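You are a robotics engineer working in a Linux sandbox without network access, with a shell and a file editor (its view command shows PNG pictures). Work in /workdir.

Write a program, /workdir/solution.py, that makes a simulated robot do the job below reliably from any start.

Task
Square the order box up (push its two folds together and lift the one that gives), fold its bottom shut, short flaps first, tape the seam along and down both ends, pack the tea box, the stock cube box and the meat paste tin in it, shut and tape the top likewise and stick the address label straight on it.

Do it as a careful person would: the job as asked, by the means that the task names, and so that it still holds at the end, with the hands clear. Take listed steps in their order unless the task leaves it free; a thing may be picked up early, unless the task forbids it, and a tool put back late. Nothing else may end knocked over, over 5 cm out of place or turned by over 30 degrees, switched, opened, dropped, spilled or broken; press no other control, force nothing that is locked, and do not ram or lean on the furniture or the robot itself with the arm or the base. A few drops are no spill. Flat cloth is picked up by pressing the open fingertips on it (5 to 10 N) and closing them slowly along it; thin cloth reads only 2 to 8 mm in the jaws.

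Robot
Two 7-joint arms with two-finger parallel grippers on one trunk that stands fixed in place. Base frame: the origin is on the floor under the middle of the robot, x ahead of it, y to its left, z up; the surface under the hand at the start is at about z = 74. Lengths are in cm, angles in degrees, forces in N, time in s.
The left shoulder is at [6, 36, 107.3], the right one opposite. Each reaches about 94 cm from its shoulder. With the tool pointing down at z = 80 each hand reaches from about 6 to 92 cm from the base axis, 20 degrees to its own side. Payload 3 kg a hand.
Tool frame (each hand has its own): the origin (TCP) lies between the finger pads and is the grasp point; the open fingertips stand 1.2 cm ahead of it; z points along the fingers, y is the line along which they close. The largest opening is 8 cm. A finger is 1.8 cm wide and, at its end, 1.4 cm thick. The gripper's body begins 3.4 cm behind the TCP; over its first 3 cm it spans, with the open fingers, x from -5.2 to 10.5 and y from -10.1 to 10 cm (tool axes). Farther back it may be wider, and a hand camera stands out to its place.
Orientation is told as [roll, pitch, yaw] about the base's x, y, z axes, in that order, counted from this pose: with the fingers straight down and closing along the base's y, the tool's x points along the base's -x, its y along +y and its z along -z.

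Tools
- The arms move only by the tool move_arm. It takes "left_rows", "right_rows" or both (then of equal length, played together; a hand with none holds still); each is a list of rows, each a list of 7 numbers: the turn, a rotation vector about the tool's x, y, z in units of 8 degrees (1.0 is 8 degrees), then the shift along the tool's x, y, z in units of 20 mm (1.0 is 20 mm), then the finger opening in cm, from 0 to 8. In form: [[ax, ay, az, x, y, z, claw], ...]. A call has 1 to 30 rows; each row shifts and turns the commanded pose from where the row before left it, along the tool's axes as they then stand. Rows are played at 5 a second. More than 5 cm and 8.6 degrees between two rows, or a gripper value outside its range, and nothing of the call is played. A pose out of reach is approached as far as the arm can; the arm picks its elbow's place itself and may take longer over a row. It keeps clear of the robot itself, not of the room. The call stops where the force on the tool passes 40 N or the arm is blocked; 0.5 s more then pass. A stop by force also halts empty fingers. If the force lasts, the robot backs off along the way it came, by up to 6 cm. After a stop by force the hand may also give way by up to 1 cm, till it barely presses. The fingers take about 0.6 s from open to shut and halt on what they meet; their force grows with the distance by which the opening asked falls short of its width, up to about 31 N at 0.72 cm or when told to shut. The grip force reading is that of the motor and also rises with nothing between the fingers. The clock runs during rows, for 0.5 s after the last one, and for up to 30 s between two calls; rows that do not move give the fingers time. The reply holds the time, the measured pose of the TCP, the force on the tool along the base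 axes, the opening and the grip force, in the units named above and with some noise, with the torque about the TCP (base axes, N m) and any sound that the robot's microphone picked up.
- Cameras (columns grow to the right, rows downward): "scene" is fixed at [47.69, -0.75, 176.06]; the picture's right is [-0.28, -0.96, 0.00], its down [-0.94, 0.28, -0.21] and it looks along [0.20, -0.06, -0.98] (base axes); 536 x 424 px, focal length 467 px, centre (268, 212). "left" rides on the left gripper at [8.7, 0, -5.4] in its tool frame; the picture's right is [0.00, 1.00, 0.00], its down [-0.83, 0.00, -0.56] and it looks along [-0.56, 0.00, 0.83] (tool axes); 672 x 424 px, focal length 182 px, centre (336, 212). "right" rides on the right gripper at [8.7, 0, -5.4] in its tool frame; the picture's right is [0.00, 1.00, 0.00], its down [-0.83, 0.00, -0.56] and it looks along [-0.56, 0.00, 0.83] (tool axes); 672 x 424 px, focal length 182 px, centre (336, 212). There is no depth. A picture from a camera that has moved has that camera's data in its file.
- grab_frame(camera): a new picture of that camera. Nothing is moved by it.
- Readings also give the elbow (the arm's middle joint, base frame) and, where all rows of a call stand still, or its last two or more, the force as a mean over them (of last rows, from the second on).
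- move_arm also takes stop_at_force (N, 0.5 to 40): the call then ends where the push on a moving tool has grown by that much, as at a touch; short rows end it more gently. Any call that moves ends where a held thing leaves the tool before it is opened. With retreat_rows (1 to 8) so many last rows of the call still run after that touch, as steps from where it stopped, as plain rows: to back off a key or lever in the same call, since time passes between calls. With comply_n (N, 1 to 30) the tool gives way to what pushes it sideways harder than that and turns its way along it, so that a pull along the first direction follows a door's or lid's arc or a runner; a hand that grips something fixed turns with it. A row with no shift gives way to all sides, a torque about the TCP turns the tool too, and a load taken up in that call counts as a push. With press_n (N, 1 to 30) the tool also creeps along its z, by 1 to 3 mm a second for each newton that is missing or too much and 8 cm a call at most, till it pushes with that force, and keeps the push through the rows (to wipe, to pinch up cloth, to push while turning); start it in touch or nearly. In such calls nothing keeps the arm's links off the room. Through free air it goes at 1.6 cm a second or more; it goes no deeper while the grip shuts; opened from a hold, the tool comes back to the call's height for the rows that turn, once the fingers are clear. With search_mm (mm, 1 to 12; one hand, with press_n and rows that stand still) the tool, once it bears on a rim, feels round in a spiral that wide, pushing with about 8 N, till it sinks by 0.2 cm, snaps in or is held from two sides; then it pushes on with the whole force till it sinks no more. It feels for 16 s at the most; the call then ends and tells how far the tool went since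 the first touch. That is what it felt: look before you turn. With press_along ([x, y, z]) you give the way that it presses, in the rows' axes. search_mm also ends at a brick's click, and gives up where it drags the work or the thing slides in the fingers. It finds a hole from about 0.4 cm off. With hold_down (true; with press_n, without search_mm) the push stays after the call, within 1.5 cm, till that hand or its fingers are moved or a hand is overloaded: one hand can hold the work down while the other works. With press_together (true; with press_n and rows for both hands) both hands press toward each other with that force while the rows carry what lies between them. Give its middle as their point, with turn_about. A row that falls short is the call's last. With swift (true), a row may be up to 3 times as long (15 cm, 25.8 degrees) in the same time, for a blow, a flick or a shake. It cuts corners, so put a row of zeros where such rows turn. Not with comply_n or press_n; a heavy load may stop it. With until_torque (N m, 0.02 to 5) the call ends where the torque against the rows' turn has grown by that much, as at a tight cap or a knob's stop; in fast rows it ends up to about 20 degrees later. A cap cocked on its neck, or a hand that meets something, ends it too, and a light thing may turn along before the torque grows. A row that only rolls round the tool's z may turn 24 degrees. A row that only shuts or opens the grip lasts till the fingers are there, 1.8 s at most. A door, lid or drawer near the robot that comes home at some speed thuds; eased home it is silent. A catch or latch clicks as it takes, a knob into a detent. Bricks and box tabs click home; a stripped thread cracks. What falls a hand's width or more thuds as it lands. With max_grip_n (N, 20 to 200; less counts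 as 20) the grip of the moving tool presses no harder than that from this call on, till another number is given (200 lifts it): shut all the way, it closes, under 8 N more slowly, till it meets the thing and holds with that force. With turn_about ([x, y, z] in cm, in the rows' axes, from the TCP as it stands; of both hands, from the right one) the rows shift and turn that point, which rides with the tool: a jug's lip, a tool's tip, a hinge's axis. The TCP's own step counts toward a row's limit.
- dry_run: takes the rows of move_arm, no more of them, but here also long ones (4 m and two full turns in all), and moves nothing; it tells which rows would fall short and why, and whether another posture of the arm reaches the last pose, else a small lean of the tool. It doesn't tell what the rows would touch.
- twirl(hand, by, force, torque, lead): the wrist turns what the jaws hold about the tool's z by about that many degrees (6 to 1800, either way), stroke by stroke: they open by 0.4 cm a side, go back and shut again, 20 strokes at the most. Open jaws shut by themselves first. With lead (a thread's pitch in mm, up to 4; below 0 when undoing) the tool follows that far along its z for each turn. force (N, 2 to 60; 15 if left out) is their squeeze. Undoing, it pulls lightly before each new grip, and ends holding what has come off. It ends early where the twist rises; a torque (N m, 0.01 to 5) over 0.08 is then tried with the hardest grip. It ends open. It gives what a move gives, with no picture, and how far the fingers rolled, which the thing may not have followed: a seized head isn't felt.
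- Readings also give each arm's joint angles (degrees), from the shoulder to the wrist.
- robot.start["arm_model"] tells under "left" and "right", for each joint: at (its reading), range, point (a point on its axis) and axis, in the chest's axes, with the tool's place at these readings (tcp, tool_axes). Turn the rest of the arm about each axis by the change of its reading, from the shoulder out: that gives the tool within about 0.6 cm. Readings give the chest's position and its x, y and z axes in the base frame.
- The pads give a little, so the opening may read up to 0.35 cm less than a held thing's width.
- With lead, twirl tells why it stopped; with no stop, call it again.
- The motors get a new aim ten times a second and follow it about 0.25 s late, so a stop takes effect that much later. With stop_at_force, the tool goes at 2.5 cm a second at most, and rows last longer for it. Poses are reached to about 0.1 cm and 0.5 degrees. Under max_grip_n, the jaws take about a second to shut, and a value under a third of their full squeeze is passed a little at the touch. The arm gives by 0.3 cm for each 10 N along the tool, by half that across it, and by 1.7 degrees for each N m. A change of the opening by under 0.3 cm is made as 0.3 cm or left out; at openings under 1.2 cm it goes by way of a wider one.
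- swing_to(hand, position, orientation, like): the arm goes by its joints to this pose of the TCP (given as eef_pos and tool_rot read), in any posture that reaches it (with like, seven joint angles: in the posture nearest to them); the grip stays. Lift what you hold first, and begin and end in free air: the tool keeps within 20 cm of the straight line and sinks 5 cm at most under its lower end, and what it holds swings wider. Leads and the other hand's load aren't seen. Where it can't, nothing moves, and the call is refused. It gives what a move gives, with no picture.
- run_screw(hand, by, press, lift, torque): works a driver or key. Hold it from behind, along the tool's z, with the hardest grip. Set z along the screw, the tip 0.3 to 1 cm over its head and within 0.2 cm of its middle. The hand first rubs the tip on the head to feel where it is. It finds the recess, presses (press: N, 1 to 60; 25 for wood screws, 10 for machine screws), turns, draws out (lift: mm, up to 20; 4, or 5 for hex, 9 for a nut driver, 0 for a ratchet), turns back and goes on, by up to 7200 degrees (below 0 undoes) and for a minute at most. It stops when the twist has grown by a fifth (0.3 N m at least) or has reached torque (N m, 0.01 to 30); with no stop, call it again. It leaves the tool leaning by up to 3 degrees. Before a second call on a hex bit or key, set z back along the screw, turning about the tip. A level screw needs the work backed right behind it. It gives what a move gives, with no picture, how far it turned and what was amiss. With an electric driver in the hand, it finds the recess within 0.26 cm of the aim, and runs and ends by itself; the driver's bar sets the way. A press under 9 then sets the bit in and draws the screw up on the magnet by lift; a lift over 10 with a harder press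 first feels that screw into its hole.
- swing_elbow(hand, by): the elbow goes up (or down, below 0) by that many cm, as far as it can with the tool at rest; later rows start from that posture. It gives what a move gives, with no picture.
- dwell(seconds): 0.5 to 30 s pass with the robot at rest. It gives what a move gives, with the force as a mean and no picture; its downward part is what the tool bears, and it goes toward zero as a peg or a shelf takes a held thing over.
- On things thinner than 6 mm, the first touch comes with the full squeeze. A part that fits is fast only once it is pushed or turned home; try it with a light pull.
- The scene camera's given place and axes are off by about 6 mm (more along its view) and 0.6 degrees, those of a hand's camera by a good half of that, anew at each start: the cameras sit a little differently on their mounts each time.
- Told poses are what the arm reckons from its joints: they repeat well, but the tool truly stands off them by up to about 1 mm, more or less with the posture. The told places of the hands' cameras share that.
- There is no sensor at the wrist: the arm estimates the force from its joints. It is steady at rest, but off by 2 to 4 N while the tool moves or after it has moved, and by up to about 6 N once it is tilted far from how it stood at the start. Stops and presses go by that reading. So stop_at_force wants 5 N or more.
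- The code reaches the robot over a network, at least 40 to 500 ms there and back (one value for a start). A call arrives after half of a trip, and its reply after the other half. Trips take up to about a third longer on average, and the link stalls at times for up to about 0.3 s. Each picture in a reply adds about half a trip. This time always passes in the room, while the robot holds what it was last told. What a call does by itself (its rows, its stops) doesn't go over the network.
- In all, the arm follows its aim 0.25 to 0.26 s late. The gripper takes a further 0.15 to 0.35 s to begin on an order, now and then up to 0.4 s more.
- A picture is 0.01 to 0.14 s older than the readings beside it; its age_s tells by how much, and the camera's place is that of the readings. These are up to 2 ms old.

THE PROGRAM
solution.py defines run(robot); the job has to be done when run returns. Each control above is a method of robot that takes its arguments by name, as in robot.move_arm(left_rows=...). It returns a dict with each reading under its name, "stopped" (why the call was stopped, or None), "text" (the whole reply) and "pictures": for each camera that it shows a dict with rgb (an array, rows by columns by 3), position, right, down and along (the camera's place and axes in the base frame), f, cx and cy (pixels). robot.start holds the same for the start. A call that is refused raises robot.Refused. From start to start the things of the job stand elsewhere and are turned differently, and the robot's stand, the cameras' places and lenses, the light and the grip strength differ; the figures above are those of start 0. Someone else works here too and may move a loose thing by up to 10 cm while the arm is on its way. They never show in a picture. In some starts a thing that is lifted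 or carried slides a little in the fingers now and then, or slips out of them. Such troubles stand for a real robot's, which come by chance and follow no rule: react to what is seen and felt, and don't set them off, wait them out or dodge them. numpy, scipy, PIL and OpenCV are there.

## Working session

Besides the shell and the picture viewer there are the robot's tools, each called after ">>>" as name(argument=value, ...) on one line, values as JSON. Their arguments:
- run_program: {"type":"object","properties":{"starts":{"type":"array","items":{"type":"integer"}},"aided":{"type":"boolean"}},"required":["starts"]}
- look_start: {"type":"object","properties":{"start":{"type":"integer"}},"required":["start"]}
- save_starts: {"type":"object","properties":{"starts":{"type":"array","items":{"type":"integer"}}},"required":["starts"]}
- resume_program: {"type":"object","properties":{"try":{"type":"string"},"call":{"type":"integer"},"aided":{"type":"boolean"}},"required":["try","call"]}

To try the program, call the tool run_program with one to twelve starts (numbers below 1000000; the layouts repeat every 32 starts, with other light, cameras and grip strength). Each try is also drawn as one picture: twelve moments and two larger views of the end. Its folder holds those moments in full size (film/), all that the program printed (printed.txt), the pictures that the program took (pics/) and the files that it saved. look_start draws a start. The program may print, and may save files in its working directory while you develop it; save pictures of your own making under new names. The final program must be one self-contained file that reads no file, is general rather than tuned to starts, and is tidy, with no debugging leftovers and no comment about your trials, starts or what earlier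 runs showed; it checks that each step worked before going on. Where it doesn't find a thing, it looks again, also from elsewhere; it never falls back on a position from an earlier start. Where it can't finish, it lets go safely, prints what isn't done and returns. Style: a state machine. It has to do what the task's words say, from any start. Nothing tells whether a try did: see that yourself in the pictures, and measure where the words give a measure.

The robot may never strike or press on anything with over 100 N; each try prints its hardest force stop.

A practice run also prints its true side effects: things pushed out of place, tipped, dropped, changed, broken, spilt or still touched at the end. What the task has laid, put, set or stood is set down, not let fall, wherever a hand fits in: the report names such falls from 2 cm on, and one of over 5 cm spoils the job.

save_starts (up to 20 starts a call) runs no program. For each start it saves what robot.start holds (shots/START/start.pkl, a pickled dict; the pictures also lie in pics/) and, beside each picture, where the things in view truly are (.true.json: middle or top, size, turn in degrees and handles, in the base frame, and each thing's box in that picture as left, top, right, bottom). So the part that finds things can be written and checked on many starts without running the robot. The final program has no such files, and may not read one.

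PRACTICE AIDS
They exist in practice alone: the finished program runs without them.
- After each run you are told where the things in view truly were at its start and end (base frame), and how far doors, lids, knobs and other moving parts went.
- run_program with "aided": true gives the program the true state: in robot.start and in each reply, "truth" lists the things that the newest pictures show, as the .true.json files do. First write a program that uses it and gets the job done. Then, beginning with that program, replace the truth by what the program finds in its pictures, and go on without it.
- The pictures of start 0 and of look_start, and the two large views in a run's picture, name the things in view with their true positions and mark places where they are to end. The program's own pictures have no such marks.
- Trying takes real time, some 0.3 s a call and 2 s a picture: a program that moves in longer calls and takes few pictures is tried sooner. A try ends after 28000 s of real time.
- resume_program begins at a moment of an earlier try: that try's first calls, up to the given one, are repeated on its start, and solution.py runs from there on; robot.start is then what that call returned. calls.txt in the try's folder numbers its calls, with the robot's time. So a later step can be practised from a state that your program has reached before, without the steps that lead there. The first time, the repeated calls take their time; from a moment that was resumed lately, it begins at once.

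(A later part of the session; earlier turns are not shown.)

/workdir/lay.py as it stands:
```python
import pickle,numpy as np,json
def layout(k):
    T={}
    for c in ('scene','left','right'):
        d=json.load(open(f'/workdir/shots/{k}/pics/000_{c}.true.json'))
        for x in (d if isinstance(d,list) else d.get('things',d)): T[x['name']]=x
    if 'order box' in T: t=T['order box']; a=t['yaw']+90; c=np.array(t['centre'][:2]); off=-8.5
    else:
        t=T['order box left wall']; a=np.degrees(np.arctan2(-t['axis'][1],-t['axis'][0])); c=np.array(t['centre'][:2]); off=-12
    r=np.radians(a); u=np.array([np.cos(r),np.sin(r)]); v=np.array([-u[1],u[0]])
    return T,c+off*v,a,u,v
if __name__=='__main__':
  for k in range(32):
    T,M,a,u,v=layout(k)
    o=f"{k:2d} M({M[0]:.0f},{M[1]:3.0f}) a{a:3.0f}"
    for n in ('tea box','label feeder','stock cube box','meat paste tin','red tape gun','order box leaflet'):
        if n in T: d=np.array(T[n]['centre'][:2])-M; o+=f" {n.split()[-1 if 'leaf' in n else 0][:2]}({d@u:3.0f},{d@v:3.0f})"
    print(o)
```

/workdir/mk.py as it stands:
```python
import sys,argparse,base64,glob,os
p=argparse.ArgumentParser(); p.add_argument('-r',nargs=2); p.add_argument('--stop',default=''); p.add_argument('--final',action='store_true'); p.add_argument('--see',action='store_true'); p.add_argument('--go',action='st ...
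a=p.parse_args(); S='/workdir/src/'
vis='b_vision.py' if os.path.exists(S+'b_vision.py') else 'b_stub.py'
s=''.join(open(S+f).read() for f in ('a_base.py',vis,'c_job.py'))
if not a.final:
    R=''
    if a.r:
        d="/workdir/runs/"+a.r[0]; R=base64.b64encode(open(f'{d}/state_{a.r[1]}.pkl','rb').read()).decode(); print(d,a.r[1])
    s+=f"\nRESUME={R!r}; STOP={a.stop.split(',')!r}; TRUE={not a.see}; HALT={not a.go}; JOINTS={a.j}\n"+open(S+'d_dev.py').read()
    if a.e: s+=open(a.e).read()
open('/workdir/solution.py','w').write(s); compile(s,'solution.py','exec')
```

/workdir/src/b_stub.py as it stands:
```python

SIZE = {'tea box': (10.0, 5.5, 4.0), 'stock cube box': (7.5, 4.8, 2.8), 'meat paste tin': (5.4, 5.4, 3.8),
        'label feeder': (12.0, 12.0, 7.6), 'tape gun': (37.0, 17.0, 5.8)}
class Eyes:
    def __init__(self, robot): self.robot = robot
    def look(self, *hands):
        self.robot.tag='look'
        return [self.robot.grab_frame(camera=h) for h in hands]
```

```bash
cd /workdir; sed -n 420,820p src/c_job.py
```

```text
                flap, face = Z * cosd(angle) - out * sind(angle), out * cosd(angle) + Z * sind(angle)
                point = (box.point(0, side * WIDTH / 2, self.deck - 0.27 + up)
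                         + max(3.75, 6 - angle / 40) * flap + (BOARD + gap) * face)
                poses[hand] = placing((np.interp(angle, (55, 75), (-0.9, 0.9)), 0, 1.2), point,
                                      rot(np.cross(Z, out), 25) @ axes(-Z, out))
            return poses

        arms.travel([hands(0, 3, 8)], claw=5)
        arms.move([hands(0, 1.5)], step=2)
        check(arms.move([hands(angle) for angle in range(0, 61, 10)], step=1, stop_at_force=15),
              'the long flaps jammed on the short ones', back_to='fold_short_flaps')
        arms.move([hands(angle) for angle in (70, 80, 90, 98)], step=1)
        arms.move([hands(angle) for angle in range(80, 19, -10)], step=1)
        arms.move([hands(20, 3, 10)])
        return 'tape'

    # ---- taping

    def tape(self):
        self.find_thing('tape gun')
        self.find_box('long flaps ajar', 'short flaps shut', 'shut')
        self.done.add(f'fold the {self.end} shut')
        self.lay_strip()
        return 'inspect_tape'

    def inspect_tape(self):
        box = self.find_box('shut', 'long flaps ajar')
        if not see_tape(self.cameras.look(*SIDE), box, self.deck):
            self.lay_strip()
            raise Setback('the seam needed another strip of tape')
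        self.done.add(f'tape the {self.end}')
        return 'label' if self.upright else 'turn_upright'

    def lay_strip(self):
        self.take_gun()
        try:
            self.present_gun()
            self.hold_flaps()
            self.run_tape()
        finally:
            self.return_gun()
        self.rise(self.deck + 12, 'left')

    def hold_flaps(self):
        """The left hand holds both long flaps down near the robot's end."""
        def pose(up):
            return placing((0.9, 0, 1.2), self.box.point(-8, 0, self.deck + up),
                           rot(self.box.across, -25) @ axes(-Z, -self.box.along))

        self.arms.travel([{'left': pose(10)}], claw=8)
        unloaded = self.arms.force('left')
        check(self.arms.go('left', pose(-0.2), step=1), 'the long flaps would not go down')
        self.arms.bear_down('left', 22, unloaded)

    def hold_edge(self):
        """The left hand moves out of the gun's way and holds the box by its left edge."""
        arms, box = self.arms, self.box

        def pose(across, up):
            return placing((-0.9, 0, 1.2), box.point(2, across, self.deck + up),
                           axes(-box.across * sind(55) - Z * cosd(55), Z))

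        position, tool_axes = arms.aim['left']
        aside = position + 8 * Z + 24 * box.across
        arms.go('left', (position + 5 * Z, tool_axes), (aside, axes(-Z, -box.along)), step=3)
        arms.travel([{'left': p} for p in ((aside, axes(-Z, -box.across)), pose(15, 4), pose(7.6, 1.2))], claw=6)
        unloaded = arms.force('left')
        arms.go('left', pose(7.6, -0.2), step=0.4)
        arms.bear_down('left', 20, unloaded)

    def gun_grip(self, gun, up=0.0):
        shift, turn = self.gun_slip
        return placing(shift, gun.point(up=HANDLE_HEIGHT + up), axes(-Z, -gun.along) @ turn.T)

    def gun_waiting(self):
        return self.box.point(4, -28, 29), axes(self.box.across, Z)

    @property
    def roller(self):
        shift, turn = self.gun_slip
        return shift + turn @ ROLLER

    def gun_pose(self, along, up, tilt=0.0, across=0.0):
        """The roller at that place from the middle of the box's upper end, the gun tilted toward the robot."""
        box = self.box
        return placing(self.roller, box.point(along, across, self.deck + up),
                       rot(box.across, -tilt) @ axes(box.across, Z) @ self.gun_slip[1].T)

    def holds_gun(self):
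        return abs(self.arms.width('right') - HANDLE_WIDTH) < 0.4

    def take_gun(self):
        arms, self.gun_slip = self.arms, NO_SLIP
        for up, back in ((22, 6), (12, 2)):
            arms.travel([{'right': shifted(self.gun_grip(self.things['tape gun'], up), -back * X)}], claw=8)
            self.look_closely('right', 'tape gun')
        gun = self.things['tape gun']
        arms.travel([{'right': self.gun_grip(gun, 6)}], claw=5)
        check(arms.go('right', self.gun_grip(gun), step=0.5, stop_at_force=10), 'the hand came down on the tape gun')
        arms.grip('right', 0, max_grip_n=200)
        check(self.holds_gun(), 'the jaws missed the tape gun')
        self.gun_home = self.gun_home or gun
        arms.go('right', self.gun_grip(gun, 18), step=2.5)

    def present_gun(self):
        """Hang the gun beyond the far end. Its weight can turn it in the jaws, so the left hand looks how it sits."""
        arms = self.arms
        check(self.holds_gun(), 'the tape gun slipped from the jaws')
        arms.travel([{'right': pose} for pose in (self.gun_waiting(), self.gun_pose(16.5, -2, 0, -15),
                                                  self.gun_pose(16.5, -2))], step=2.5, turn=6)
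        arms.travel([{'left': (self.box.point(-6, 4, self.deck + 29), pointing_down(self.box.yaw, 45))}])
        self.gun_slip = see_gun_slip(self.cameras.look('left'), arms.pose('right')) or NO_SLIP

    def run_tape(self):
        """Roll the tape up the far end, along the seam and down the near end, and cut it."""
        arms, box, tail = self.arms, self.box, -6.1

        def roll(*points, **options):
            """Whether tape was heard coming off the roll."""
            arms.go('right', *[self.gun_pose(*point) for point in points], pivot=self.roller, **options)
            check(arms.width('right') > 1, 'the tape gun slipped from the jaws')
            return 'rip' in arms.heard

        def roller_at():
            offset = arms.point('right', self.roller) - box.point(up=self.deck)
            return offset @ box.along, offset[2]

        # A weak grip lets the gun give way, so the roller is pressed on until the tape is heard to take.
        for wall in HALF_LENGTH + ROLLER_RADIUS - np.array([1.1, 1.5, 1.9, 2.3]):
            roll((15, tail + 1.5), (15, tail), step=1, turn=4)
            if roll((wall, tail), (wall, tail + 1.5), step=0.4):
                break
        else:
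            roll((15.5, tail), (15.5, 0), (15.5, 0, 0, -15), step=2)
            raise Setback('the tape did not take on the far end')
        roll((wall, -0.6), step=0.5)
        roll((wall, 0.85), (wall - 0.15, 1.35), (12, 1.6, 10), step=0.4, turn=4)
        roll((12, 0.3, 10), step=0.1, stop_at_force=6)
        shift, turn = self.gun_slip
        self.gun_slip = shift - turn @ X * (roller_at()[1] - ROLLER_RADIUS), turn
        level = ROLLER_RADIUS - 0.22
        roll((12, level + 0.05, 10), (10, level, 18), (6, level, 20), step=0.5)
        self.hold_edge()
        roll((-10, level, 20), step=0.7)
        roll((-11, level, 40), (-11.5, level - 0.25, 60), (-12.2, level - 0.35, 78), step=0.4, turn=5)
        roll((-13.5, 0.5, 78), (-14, -0.3, 78), (-14, -0.9, 78), step=0.3)
        roll(*[(-14, -0.9, 78)] * 5, press_n=6, press_along=(self.gun_pose(0, 0, 78)[1].T @ box.along).tolist())
        arms.sync('right')
        wall = min(roller_at()[0] + 0.45, -11)
        roll((wall, tail, 78), step=0.5)
        for tilt in (46, 41, 37, 33):
            roll((wall, tail, tilt), step=0.5, turn=3)
            if 'snap' in arms.heard:
                break
        roll((wall - 5, tail, tilt), step=1)
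        roll((wall - 5, 0, tilt), (wall - 5, 0, 10, -24), step=2.5, turn=6)

    def return_gun(self):
        arms = self.arms
        if arms.width('right') > 1:
            arms.go('right', self.gun_waiting(), self.gun_grip(self.gun_home, 18), step=2.5, turn=6)
            arms.sync('right')
            arms.go('right', self.gun_grip(self.gun_home, 3), step=2.5)
            arms.go('right', self.gun_grip(self.gun_home, -0.2), step=0.3, stop_at_force=7)
            self.things['tape gun'] = self.gun_home
        arms.grip('right', 5)
        self.rise(24, 'right')

    # ---- packing

    def packing_spot(self, bench=None):
        """In line with the right arm, the open box leaves room for its wrist between the flaps."""
        bench = bench or self.bench
        return replace(bench, yaw=bearing(bench.centre - SHOULDER['right']) - 10)

    def turn_upright(self):
        """Clamp the box by its long walls and turn it over, resting it on its end half way."""
        arms, box = self.arms, self.find_box('shut')
        first_hold, last_hold, off_centre = 13.2, 9.0, 3.0
        clamp = Clamp(box.moved(-off_centre), HALF_WIDTH, first_hold, rolls=(-35, -35), gap=2)
        arms.travel([clamp.but(height=28, gap=5).poses()], claw=4.5)
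        check(arms.move([clamp.poses()], step=2), 'a hand met something beside the box')
        unloaded = arms.squeeze(box.across)
        clamp = self.tighten(clamp.but(gap=-0.4), unloaded)
        clamp = self.quarter_turn(clamp, unloaded, self.bench, HALF_LENGTH + off_centre)

        clamp = clamp.but(spot=self.bench.moved(self.deck - first_hold - last_hold), height=HALF_LENGTH + off_centre,
                          rolls=(-90, -90))
        arms.travel([clamp.but(turn=turn).poses() for turn in (75, 0)])
        unloaded = arms.squeeze(box.across)
        clamp = self.tighten(clamp.but(turn=0, gap=-0.4), unloaded)
        self.leave(self.quarter_turn(clamp, unloaded, self.packing_spot().moved(off_centre), last_hold))
        self.box, self.upright = self.packing_spot(), True
        return 'pack'

    def pack(self):
        name = next(name for name in STOWAGE if name not in self.packed)
        self.slide_box(self.packing_spot(), 'open')
        if not self.grips(name, self.find_thing(name)):
            self.make_room(name)
            return 'pack'
        self.carry(name, *self.pick(name))
        self.packed.add(name)
        del self.things[name]
        if len(self.packed) < len(STOWAGE):
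            return 'pack'
        self.done.add('pack the goods')
        self.bench = self.choose_bench()
        return 'fold_short_flaps'

    def grips(self, name, spot, margin=0.4, ignored=()):
        """The ways to take one of the goods from that spot, the best first, as (swing, pose)."""
        stowage = STOWAGE[name]
        easy = bearing(spot.centre - SHOULDER[stowage.hand]) - 30 * SIDE[stowage.hand]
        ways = []
        for turn in range(0, 360, 20 if stowage.tilt else 180):
            swing = easy + wrap(spot.yaw + turn - easy)
            pose = (spot.point(up=stowage.grip_height) + stowage.overhang * heading(swing),
                    pointing_down(swing, stowage.tilt))
            if abs(swing - easy) < 125 and spare_reach(stowage.hand, pose) > margin + 0.5:
                room = self.room_by_box(hand_outline(stowage.hand, pose, min(8, GOODS[name][1] + 2.4)), name, *ignored)
                if room > margin:
                    ways.append((abs(swing - easy) / 100 - min(room, 2), swing, pose))
        return [way[1:] for way in sorted(ways, key=lambda way: way[0])]

    def make_room(self, name):
        """The hand cannot take the thing where it is. Move the box if that is too near, else the thing."""
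        def gap(bench):
            return min(clearance(self.things[name].centre, self.packing_spot(bench), [OPEN_BOX]), 15)

        def is_free(bench):
            return self.room(footprint(self.packing_spot(bench), *OPEN_BOX[:2])) > 1

        best = max(filter(is_free, self.benches()), key=lambda bench: gap(bench) - 0.1 * bench.distance(self.bench),
                   default=self.bench)
        if gap(self.bench) < 12 and gap(best) > gap(self.bench) + 2.5:
            self.bench = best
        else:
            self.drag(name)

    def choose_drag(self, name):
        """The shortest slide that lets the hand take the thing; if need be one that shoves other goods."""
        spot = self.things[name]
        corners = footprint(spot, *GOODS[name][:2])
        shifts = sorted((np.array([dx, dy, 0.0]) for dx, dy in product(range(-16, 17, 2), repeat=2)), key=np.linalg.norm)
        for (shoved, margin), shift in product(product(((), GOODS), (1.5, 0.7)), shifts[1:]):
            goal = Spot(spot.x + shift[0], spot.y + shift[1], spot.yaw)
            if goal.x >= min(spot.x, self.blank.x - 8, 56) and self.grips(name, goal, margin, shoved):
                rooms = [self.room_by_box(corners + share * shift, name, *shoved) for share in np.linspace(0, 1, 6)]
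                if min(rooms) > min(rooms[0], 1) - 0.1:
                    return shift
        raise Setback(f'there is no room to take the {name}')

    def drag(self, name):
        """Slide one of the goods, with the fingertips on its top, to where the hand can take it."""
        arms, hand, spot, size = self.arms, STOWAGE[name].hand, self.things[name], GOODS[name]
        shift = self.choose_drag(name)
        ahead = bearing(spot.centre - SHOULDER[hand])
        top = spot.point(up=size[2]) + unit(shift) * 1.2 + spot.along * (unit(shift) @ spot.along) * (size[0] - size[1]) / 2

        def room(pose):
            return min(3, spare_reach(hand, pose), *(self.room_by_box(hand_outline(hand, shifted(pose, share * shift), 1), name)
                                                     for share in (0, 0.5, 1)))

        pose = max((placing((0.9, 0, 1.2), top, rot(heading(ahead + 90), -10) @ pointing_down(ahead - SIDE[hand] * turn))
                    for turn in range(-90, 91, 15)), key=room)
        check(room(pose) > -0.5, f'there is no room to slide the {name}')
        arms.travel([{hand: shifted(pose, 22 * Z - 8 * heading(ahead))}, {hand: shifted(pose, 22 * Z)},
                     {hand: shifted(pose, 2 * Z)}], claw=1)
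        arms.go(hand, shifted(pose, -0.4 * Z), step=0.3, stop_at_force=6)
        arms.sync(hand)
        arms.shift({hand: shift}, step=0.6, press_n=7, press_along=(pose[1].T @ -Z).tolist())
        self.rise(24, hand)

    def holds(self, name):
        return abs(self.arms.width(STOWAGE[name].hand) - GOODS[name][1] + 0.1) < 0.4

    def pick(self, name):
        """Take hold of one of the goods. Returns how, as grips does."""
        arms, hand = self.arms, STOWAGE[name].hand
        ways = self.grips(name, self.things[name])
        check(ways, f'there is no room to take the {name}')
        swing, pose = ways[0]
        arms.travel([{hand: (pose[0] + 26 * Z - 6 * X, pointing_down(swing / 2))}, {hand: shifted(pose, 11 * Z)}])
        check(self.look_closely(hand, name), f'the {name} has been moved')
        ways = self.grips(name, self.things[name], margin=-0.3)
        check(ways, f'there is no room to take the {name}')
        swing, pose = min(ways, key=lambda way: np.linalg.norm(turn_between(pose[1], way[1][1])))
        arms.travel([{hand: shifted(pose, 4 * Z)}], claw=min(8, GOODS[name][1] + 2.4))
        check(arms.go(hand, pose, step=0.5, stop_at_force=8), f'the hand came down on the {name}')
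        arms.grip(hand, 0, max_grip_n=20)
        check(self.holds(name), f'the jaws missed the {name}')
        return swing, pose

    def carry(self, name, swing, start):
        """Take the thing over the box and stow it; failing that, put it back."""
        arms, box, stowage = self.arms, self.box, STOWAGE[name]
        hand, width = stowage.hand, GOODS[name][1]
        final_swing = box.yaw - 90 * SIDE[hand]
        lean = rot(box.across, stowage.lean)
        # It comes down on the lower edge of the side that it leans to.
        edge = np.sign(stowage.lean) * width / 2 * box.along
        goal = (box.point(*stowage.place, 2 * BOARD + stowage.spare) + edge
                - lean @ (edge + stowage.overhang * SIDE[hand] * box.across - stowage.grip_height * Z),
                lean @ pointing_down(final_swing, stowage.tilt))
        entry = box.point(0.65 * (goal[0] - box.centre) @ box.along, (goal[0] - box.centre) @ box.across, 25), goal[1]
        way = [shifted(start, 8 * Z), shifted(start, (TABLE + 25 - start[0][2]) * Z - 3 * X),
               (sheet([(start[0] + entry[0])[:2] / 2], TABLE + 26)[0], pointing_down((swing + final_swing) / 2, stowage.tilt)),
               entry]
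        arms.go(hand, way[0], step=2)
        check(self.holds(name), f'the {name} slipped from the jaws')
        try:
            arms.travel([{hand: pose} for pose in way[1:]], step=3)
            self.stow(name, entry, goal)
        except Setback:
            self.rise(25, hand)
            if self.holds(name):
                arms.go(hand, *way[-2::-1], step=3)
                arms.go(hand, start, step=0.5, stop_at_force=8)
            raise

    def stow(self, name, entry, goal):
        arms, box, stowage = self.arms, self.box, STOWAGE[name]
        hand = stowage.hand
        check(self.holds(name), f'the {name} slipped from the jaws')
        outward = -np.sign(stowage.lean) * box.along if stowage.lean else box.across
        check(arms.go(hand, shifted(entry, -14 * Z), shifted(goal, 4 * Z), step=0.5, stop_at_force=8),
              f'the {name} met the box on its way in')
        # If it lands on a neighbour, it is tried a little farther out.
        for out in (0.4, 0.8):
            if arms.go(hand, shifted(goal, out * outward + 3 * Z), shifted(goal, out * outward + 1.2 * Z),
                       step=0.3, stop_at_force=6):
                arms.go(hand, shifted(goal, (out - 0.4) * outward), step=0.3, stop_at_force=6)
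                break
        arms.grip(hand, GOODS[name][1] + 0.9 + max(stowage.lean, 0) / 12)
        arms.go(hand, shifted(goal, 4 * Z), shifted(entry, -14 * Z), entry, step=1.5)
        if not see_thing(self.cameras.look(hand), name, 2 * BOARD, near=box, sure=0.3):
            print(f'the {name} is not seen in the box')

    # ---- labelling

    def label_spot(self):
        return self.box.moved(0, 4.3)

    def label(self):
        """Pinch the end that stands out of the feeder and lay the label down, far end first."""
        arms = self.arms
        self.find_box('shut')

        def pose(spot, along, up, pitch, ahead):
            """The point that far ahead of the TCP goes to the place given."""
            return placing((0, 0, ahead), spot.point(along, 0, up),
                           axes(spot.along * cosd(pitch) - Z * sind(pitch), spot.across))

        label = self.seek('label', lambda views: see_label(views, self.things['label feeder'].moved(-3), FEEDER_HEIGHT))
        arms.travel([{'left': pose(label, -3.8, 13, 50, 9)}], claw=5)
        label = see_label(self.cameras.look('left'), label, FEEDER_HEIGHT)
        check(label, 'the label is not where it was')
        check(arms.go('left', pose(label, -3.8, 7.8, 50, 5), pose(label, -3.8, 7.8, 50, 1.2), step=0.5, stop_at_force=8),
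              'the hand met something at the feeder')
        arms.go('left', pose(label, -3.7, 9.0, 50, 1.2), pose(label, -1.9, 7.65, 50, 3.3), step=0.4, claw=2.5)
        arms.grip('left', 0, max_grip_n=200)
        check(arms.go('left', pose(label, -1.9, 11, 50, 3.3), step=0.4)
              and arms.go('left', pose(label, -6, self.deck + 11, 50, 3.3), step=1), 'the label slipped from the jaws')

        flap = self.label_spot()
        arms.travel([{'left': pose(flap, 6.6, self.deck + 4, 45, 10.9)}], step=3)
        arms.go('left', pose(flap, 6.6, self.deck + 2, 45, 10.9), pose(flap, 6.6, self.deck + 0.8, 45, 10.9),
                pose(flap, 2.2, self.deck + 1.6, 50, 7.1), pose(flap, -1.6, self.deck + 0.15, 60, 3.3), step=0.4)
        arms.grip('left', 2.5)
        arms.go('left', pose(flap, -1.6, self.deck + 0.15, 60, 7.5), step=0.4)
        arms.go('left', pose(flap, -1.6, self.deck + 8, 60, 7.5))
        return 'smooth_label'

    def find_label_on_box(self):
        self.find_box('shut')
        label = see_label(self.cameras.look(*SIDE), self.label_spot(), self.deck)
        check(label, 'the label is not on the box', back_to='label')
        return label

    def smooth_label(self):
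        """Rub the label on from its middle outward, by spreading the fingertips on it."""
        arms, label = self.arms, self.find_label_on_box()
        for across in (0.9, -0.9, 2.7, -2.7):
            touch = placing((0, 0, 1.2), label.point(0, across, self.deck), pointing_down(label.yaw - 90))
            arms.travel([{'left': shifted(touch, 1.5 * Z)}])
            arms.grip('left', 0.3)
            unloaded = arms.force('left')
            arms.go('left', shifted(touch, -0.3 * Z), step=0.4)
            arms.bear_down('left', 12, unloaded)
            arms.grip('left', 8)
            arms.go('left', shifted(touch, 1.5 * Z))
        if abs(self.find_label_on_box().yaw - self.box.yaw) < 10:
            self.done.add('stick the label on')
        return None


def run(robot):
    Job(robot).run()
```

```bash
cd /workdir; cat src/d_dev.py; cat ed.py; cat goods.py; cat mont.py; cat chk.py
```

```text
# ================= development harness =================
import pickle, json, base64, traceback
LOG=open('log.txt','w')
def log(*a): print(*a,file=LOG,flush=True)
def r1(v,n=1): return str(np.round(np.asarray(v,float),n).tolist()).replace(', ',',')
class Spy:
    def __init__(s,r,n=0):
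        s.r=r; s.start=r.start; s.Refused=r.Refused; s.n=n; s.truth={}; s.npic=0; s.last=None; s.shots=[]; s.note(r.start); s.clock=r.start.get('clock',0); s.tag=''
    def note(s,o):
        for x in o.get('truth') or []: s.truth[x['name']]=x
    def __getattr__(s,k):
        f=getattr(s.r,k)
        def g(**kw):
            s.n+=1; o=f(**kw); s.note(o)
            if 'left_eef_pos' in o: s.last={a:b for a,b in o.items() if a.endswith(('eef_pos','tool_rot','width'))}
            s.clock=o.get('clock',s.clock)
            if k=='move_arm':
                t=f"{s.n} t{s.clock:.0f}"
                for h in SIDE:
                    if h+'_rows' in kw: t+=f" {h[0]}{r1(np.array(o[h+'_eef_pos'])-[0,0,74])} F{np.round(o[h+'_wrist_force']).astype(int).tolist()} w{o[h+'_width']:.2f}{' g%.0f'%o[h+'_grasp_force'] if o[h+'_grasp_force']>8 else ''}{r1(o[h+'_tool_rot']) if JOINTS else ''}".replace(', ',',')+(f" q{np.round(o[h+'_joint angles']).astype(int).tolist()}".replace(', ',',') if JOINTS or o['stopped'] and 'changed by' not in o['stopped'] else '')
                ex=[l for l in o['text'].split('\n') if not l.startswith(('left','right','chest','clock','stop'))]
                st=o['stopped'] or ''
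                log(t,'TOUCH' if 'changed by as much' in st else st[:200],' | '.join(ex)[:200])
            elif k=='grab_frame':
                p=o['pictures'][kw['camera']]; s.npic+=1
                s.shots.append(dict(n=s.n,cam=kw['camera'],tag=s.tag,truth=o.get('truth'),known=dict(s.truth),last=s.last,**{a:np.array(p[a]) for a in ('position','right','down','along','f','cx','cy')}))
                pickle.dump(s.shots,open('shots.pkl','wb'))
            elif k=='swing_to': log(s.n,'swing',kw['hand'],np.round(o[kw['hand']+'_joint angles']).astype(int).tolist())
            elif k=='dry_run': log(s.n,'dry',o['text'][:150])
            return o
        return g
    def state(s):
        o=''
        for n,t in sorted(s.truth.items()):
            if 'now' in t and abs(t['now'])>1.5 and n not in('order box back wall','order box right wall'): o+=''.join(w[0] for w in n.split()[2:])+f"{t['now']:.0f} "
        t=s.truth.get('order box')
        return o+str(t and (t['centre'],t['yaw'],t['tilt']))
def true_box(T,shape,near):
    t=T['order box']; c=np.array(t['centre'])
    if shape=='flat':
        a=t['yaw']+90; return Spot(*(c-8.5*heading(a+90))[:2],a)
    if shape=='lying':
        a=t['yaw']+90; return Spot(*(c-8.85*cosd(T['order box left wall']['now'])*heading(a+90))[:2],a)
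    l,r,k=[np.array(T[f'order box {n} wall']['centre']) for n in ('left','right','back')]
    a=near.yaw+wrap(bearing(l-r)-near.yaw,180)
    return Spot(*((l+r)/2)[:2],a)
def true_thing(T,name):
    if name=='tape gun':
        t=T['red tape gun']; return Spot(*(np.array(t['handles'][0])+6.1*heading(t['yaw']))[:2],t['yaw'])
    if name=='label':
        t=T['address label']; return Spot(*t['centre'][:2],t['yaw']+90)
    t=T[name]; return Spot(*t['centre'][:2],t['yaw'])
# truth checks
SPY=None; SUP=[]
def _err(v,t,per=360):
    d=v.centre-t.centre; return r1([d@t.along,d@t.across,wrap(v.yaw-t.yaw,per)])
_locate=locate
def locate(*a,**k):
    o=_locate(*a,**k); SUP.append(r1(o[1],2)); return o
def _sup():
    o=''.join(SUP); SUP.clear(); return o
def _tag(views,t):
    for s in SPY.shots[-len(views):]: s['tag']=s['tag'] or t
    pickle.dump(SPY.shots,open('shots.pkl','wb'))
_see_box,_see_thing,_see_label,_see_tape=see_box,see_thing,see_label,see_tape
THINGS=[]
def see_box(views,shapes,yaw,deck):
    if THINGS: log('   things',' '.join(THINGS)); THINGS.clear()
    o=_see_box(views,shapes,yaw,deck); _tag(views,f'box:{shapes[0]}:{int(deck<15)}'); e=''
    try: e='err'+_err(o[1],true_box(SPY.truth,o[0],o[1]),180)+' '+SPY.state()
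    except Exception: pass
    log(f'   BOX p{SPY.npic-len(views)}',shapes[0],'->',o and (o[0]+r1(astuple(o[1]))),_sup(),e); return o
def see_thing(views,name,height=0.0,near=None,sure=0.68):
    o=_see_thing(views,name,height,near,sure); e=''
    try: e='err'+_err(o,true_thing(SPY.truth,name),1 if 'tin' in name else 180)
    except Exception: pass
    if near and sure==0.68: THINGS.append(f"{name.split()[0]}{_sup()}{e if o else '-'}"+(f' MOVED {o.distance(near):.1f}' if o and o.distance(near)>1.5 else '')); return o
    _tag(views,'thing:'+name)
    t=SPY.truth.get({'tape gun':'red tape gun'}.get(name,name))
    log(f'   THING p{SPY.npic-len(views)}',name,o and r1(astuple(o)),_sup(),e,t and (t['centre'],t['yaw'],t['tilt'])); return o
def see_label(views,near,height):
    o=_see_label(views,near,height); e=''; _tag(views,'label')
    try: e='err'+_err(o,true_thing(SPY.truth,'label'),180)
    except Exception: pass
    t=SPY.truth.get('address label')
    log(f'   LABEL p{SPY.npic-len(views)}',o and r1(astuple(o)),_sup(),e,t and (t['centre'],t['yaw'],t['tilt'])); return o
def see_tape(views,box,deck):
    o=_see_tape(views,box,deck); _tag(views,'tape'); log(f'   TAPE p{SPY.npic-len(views)}',o); return o or TRUE
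_see_gun_slip=see_gun_slip
def see_gun_slip(views,pose):
    o=_see_gun_slip(views,pose); _tag(views,'slip'); t=SPY.truth.get('red tape gun'); e=''
    if t:
        c,h=[(np.array(q)-pose[0])@pose[1] for q in (t['centre'],t['handles'][0])]; d=unit((h-c)*(1,0,1)); e=f"true {r1(h*(1,0,1)-6.1*d)} {np.degrees(np.arctan2(-d[2],d[0])):.1f}"
    log(f'   SLIP p{SPY.npic-1}',o and (r1(o[0]),round(np.degrees(np.arctan2(o[1][0,2],o[1][0,0])),1)),_sup(),e); return o
def in_hand(job,hand,name,tag):
    spy=job.arms.robot
    if not spy.truth or not TRUE: return
    job.cameras.look(hand); _tag([0],'held:'+tag); t=spy.truth.get(name); p,R=job.arms.pose(hand)
    if t: log(f'   HELD p{spy.npic-1}',tag,r1((np.array(t['centre'])-p)@R),[r1((np.array(h)-p)@R) for h in t.get('handles',[])],t['yaw'],t['tilt'])
class DevJob(Job):
    def step(s,state):
        spy=s.arms.robot
        d={k:v for k,v in s.__dict__.items() if k not in('arms','cameras')}
        e=dict(errors=s.cameras.errors)
        blob=plain(dict(state=state,job=d,eyes=e,claw=s.arms.claw,aim=s.arms.aim,reading={k:v for k,v in s.arms.reading.items() if k not in('pictures','truth','arm_model')},truth=spy.truth,n=spy.n))
        pickle.dump(blob,open(f'state_{spy.n}.pkl','wb'))
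        log(f'== {state} call {spy.n} t{spy.clock:.0f}')
        if state in STOP and s.started: raise SystemExit
        s.started=True
        try: return super().step(state)
        except Setback as e:
            log('SETBACK',e)
            if HALT: print('SETBACK',state,e); raise SystemExit
            raise
    def hold_edge(s):
        in_hand(s,'right','red tape gun','gun mid'); super().hold_edge()
    def run_tape(s):
        super().run_tape(); in_hand(s,'right','red tape gun','gun done')
    def stow(s,name,entry,goal):
        in_hand(s,STOWAGE[name].hand,name,name); super().stow(name,entry,goal)
    def calibrate(s):
        o=super().calibrate(); pickle.dump(s.cameras.errors,open('errors.pkl','wb')); log('   CAL',[r1(e,2) for e in s.cameras.errors.values()]); return o
def plain(x):
    if isinstance(x,Spot): return ('Spot',x.x,x.y,x.yaw)
    if isinstance(x,dict): return {k:plain(v) for k,v in x.items()}
    return x
def unplain(x):
    if isinstance(x,tuple) and len(x)==4 and isinstance(x[0],str) and x[0]=='Spot': return Spot(*x[1:])
    if isinstance(x,dict): return {k:unplain(v) for k,v in x.items()}
    return x
def run(robot):
    B=unplain(pickle.loads(base64.b64decode(RESUME))) if RESUME else None
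    if B: B["job"].setdefault("blank",Spot(B["job"]["front"]+8,B["job"]["bench"].y,0) if "front" in B["job"] else None)
    spy=Spy(robot,B['n'] if B else 0)
    if B: spy.start=B['reading']; spy.truth={**B['truth'],**spy.truth}
    job=DevJob(spy)
    globals()['SPY']=spy
    if B:
        job.__dict__.update(B['job']); job.cameras.__dict__.update(B['eyes']); job.arms.claw=B['claw']; job.arms.aim=B['aim']
    job.started=False
    try:
        if 'experiment' in globals(): experiment(job,spy)
        else: job.run(*([B['state']] if B else []))
    except SystemExit: pass
    except Exception: print(traceback.format_exc()[-900:])
    log('END',spy.state())
class F:
    def __init__(s,n): s.p='/workdir/src/'+{'a':'a_base','b':'b_vision','c':'c_job','d':'d_dev'}[n]+'.py'; s.s=open(s.p).read()
    def rep(s,a,b):
        assert s.s.count(a)==1,(s.s.count(a),a); s.s=s.s.replace(a,b); open(s.p,'w').write(s.s)
    def span(s,a,b,new):
        assert s.s.count(a)==1,(s.s.count(a),a); i=s.s.index(a); j=s.s.index(b,i); s.s=s.s[:i]+new+s.s[j:]; open(s.p,'w').write(s.s)
A,B,C,D=map(F,'abcd')
import sys,pickle,glob,numpy as np
exec(open('src/a_base.py').read()); _d=open('src/d_dev.py').read(); exec(_d[_d.index('def true_box'):_d.index('# truth checks')])
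for d in sys.argv[1:]:
    S=pickle.load(open(d+'/shots.pkl','rb'))
    for i,s in enumerate(S):
        if s['tag']=='box:open:1' and s['cam']=='right':
            T=s['known']; b=true_box(T,'open',Spot(0,0,0)); o=''; seen={t['name'] for t in s['truth']}|{t['name'] for t in S[i-1]['truth']}
            for n in ('stock cube box','meat paste tin','tea box'):
                c=np.array(T[n]['centre'])-b.centre
                if np.linalg.norm(c)<10: o+=f" {n[:4]}{'' if n in seen else '?'}({c@b.along:.1f},{c@b.across:.1f},{c[2]:.1f} y{wrap(T[n]['yaw']-b.yaw-90,180):.0f} t{T[n]['tilt']})"
            if o: print(d[5:],i,f'{b.yaw:.0f}',o)
import sys,cv2,numpy as np
from data import *
def mont(ims,out='v/a.png',nc=4,sc=1.0):
    ims=[cv2.resize(i,None,fx=sc,fy=sc,interpolation=cv2.INTER_AREA if sc<1 else cv2.INTER_CUBIC) for i in ims]
    h=max(i.shape[0] for i in ims); w=max(i.shape[1] for i in ims); nr=-(-len(ims)//nc)
    W=np.zeros((h*nr,w*nc,3),np.uint8)
    for k,i in enumerate(ims): W[k//nc*h:k//nc*h+i.shape[0],k%nc*w:k%nc*w+i.shape[1]]=i
    cv2.imwrite(out,W[...,::-1])
if __name__=='__main__':
    S=shots(sys.argv[1]); ims=[]
    for i in map(int,sys.argv[2].split(',')):
        im=pic(S[i])['rgb'][:380].copy(); cv2.putText(im,f"{i} {S[i]['tag'][-18:]}",(5,370),0,.7,(255,255,0),2); ims.append(im)
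    mont(ims,nc=int(sys.argv[3]),sc=float(sys.argv[4]))
import time
for f in ('a_base','b_vision','c_job'): exec(open(f'src/{f}.py').read())
from lay import layout
def things(k):
    T,M,a,u,v=layout(k); o={}
    for n in ('tea box','stock cube box','meat paste tin','label feeder'):
        if n in T: o[n]=Spot(*T[n]['centre'][:2],T[n]['yaw'])
    if 'label feeder' in o: o['label feeder'].yaw=wrap(o['label feeder'].yaw,90)
    if 'red tape gun' in T:
        t=T['red tape gun']; o['tape gun']=Spot(*(np.array(t['handles'][0])+6.1*heading(t['yaw']))[:2],t['yaw'])
    return Spot(*M,a),o,T
R=lambda s:np.round(astuple(s)).astype(int).tolist()
if __name__=='__main__':
  for k in range(32):
    b,th,T=things(k); j=Job.__new__(Job); j.things=th; j.upright=False; j.blank=b; t0=time.time()
    rest=j.choose_rest(b); j.box=rest.moved(0,-6.5); j.bench=j.choose_bench()
    P=j.tube_clamp(j.box).but(height=10.7).poses(2,5)
    cr=j.room(hand_outline('left',(b.point(0,22.5,1.5),axes(-Z,b.across)),4),*GOODS) if 'label feeder' in th else 9
    o=f"{k} {R(b)} sh{rest.distance(b):.0f} t{rest.yaw-b.yaw:.0f} cr{cr:.1f} reach{min(spare_reach(h,P[h]) for h in SIDE):.0f} room{min(j.room(hand_outline(h,P[h],4.5)) for h in SIDE):.1f} bench{R(j.bench)[:2]} {j.room(j.bench.centre):.0f}"
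    j.upright=True; j.box=j.packing_spot()
    for n in STOWAGE:
        if n not in th: o+=' ?'; continue
        if j.grips(n,th[n]): o+=' ok'
        else:
            try: o+=f" {n[:4]}{j.choose_drag(n)[:2].astype(int).tolist()}"
            except Setback: o+=f" {n[:4]}NONE{R(th[n])}"
        if len(th)>1: del th[n]
    print(o,f'{time.time()-t0:.0f}s')
```

```bash
cd /workdir; python mk.py --go; wc -l solution.py; nproc
```

```text
1554 solution.py
2
```

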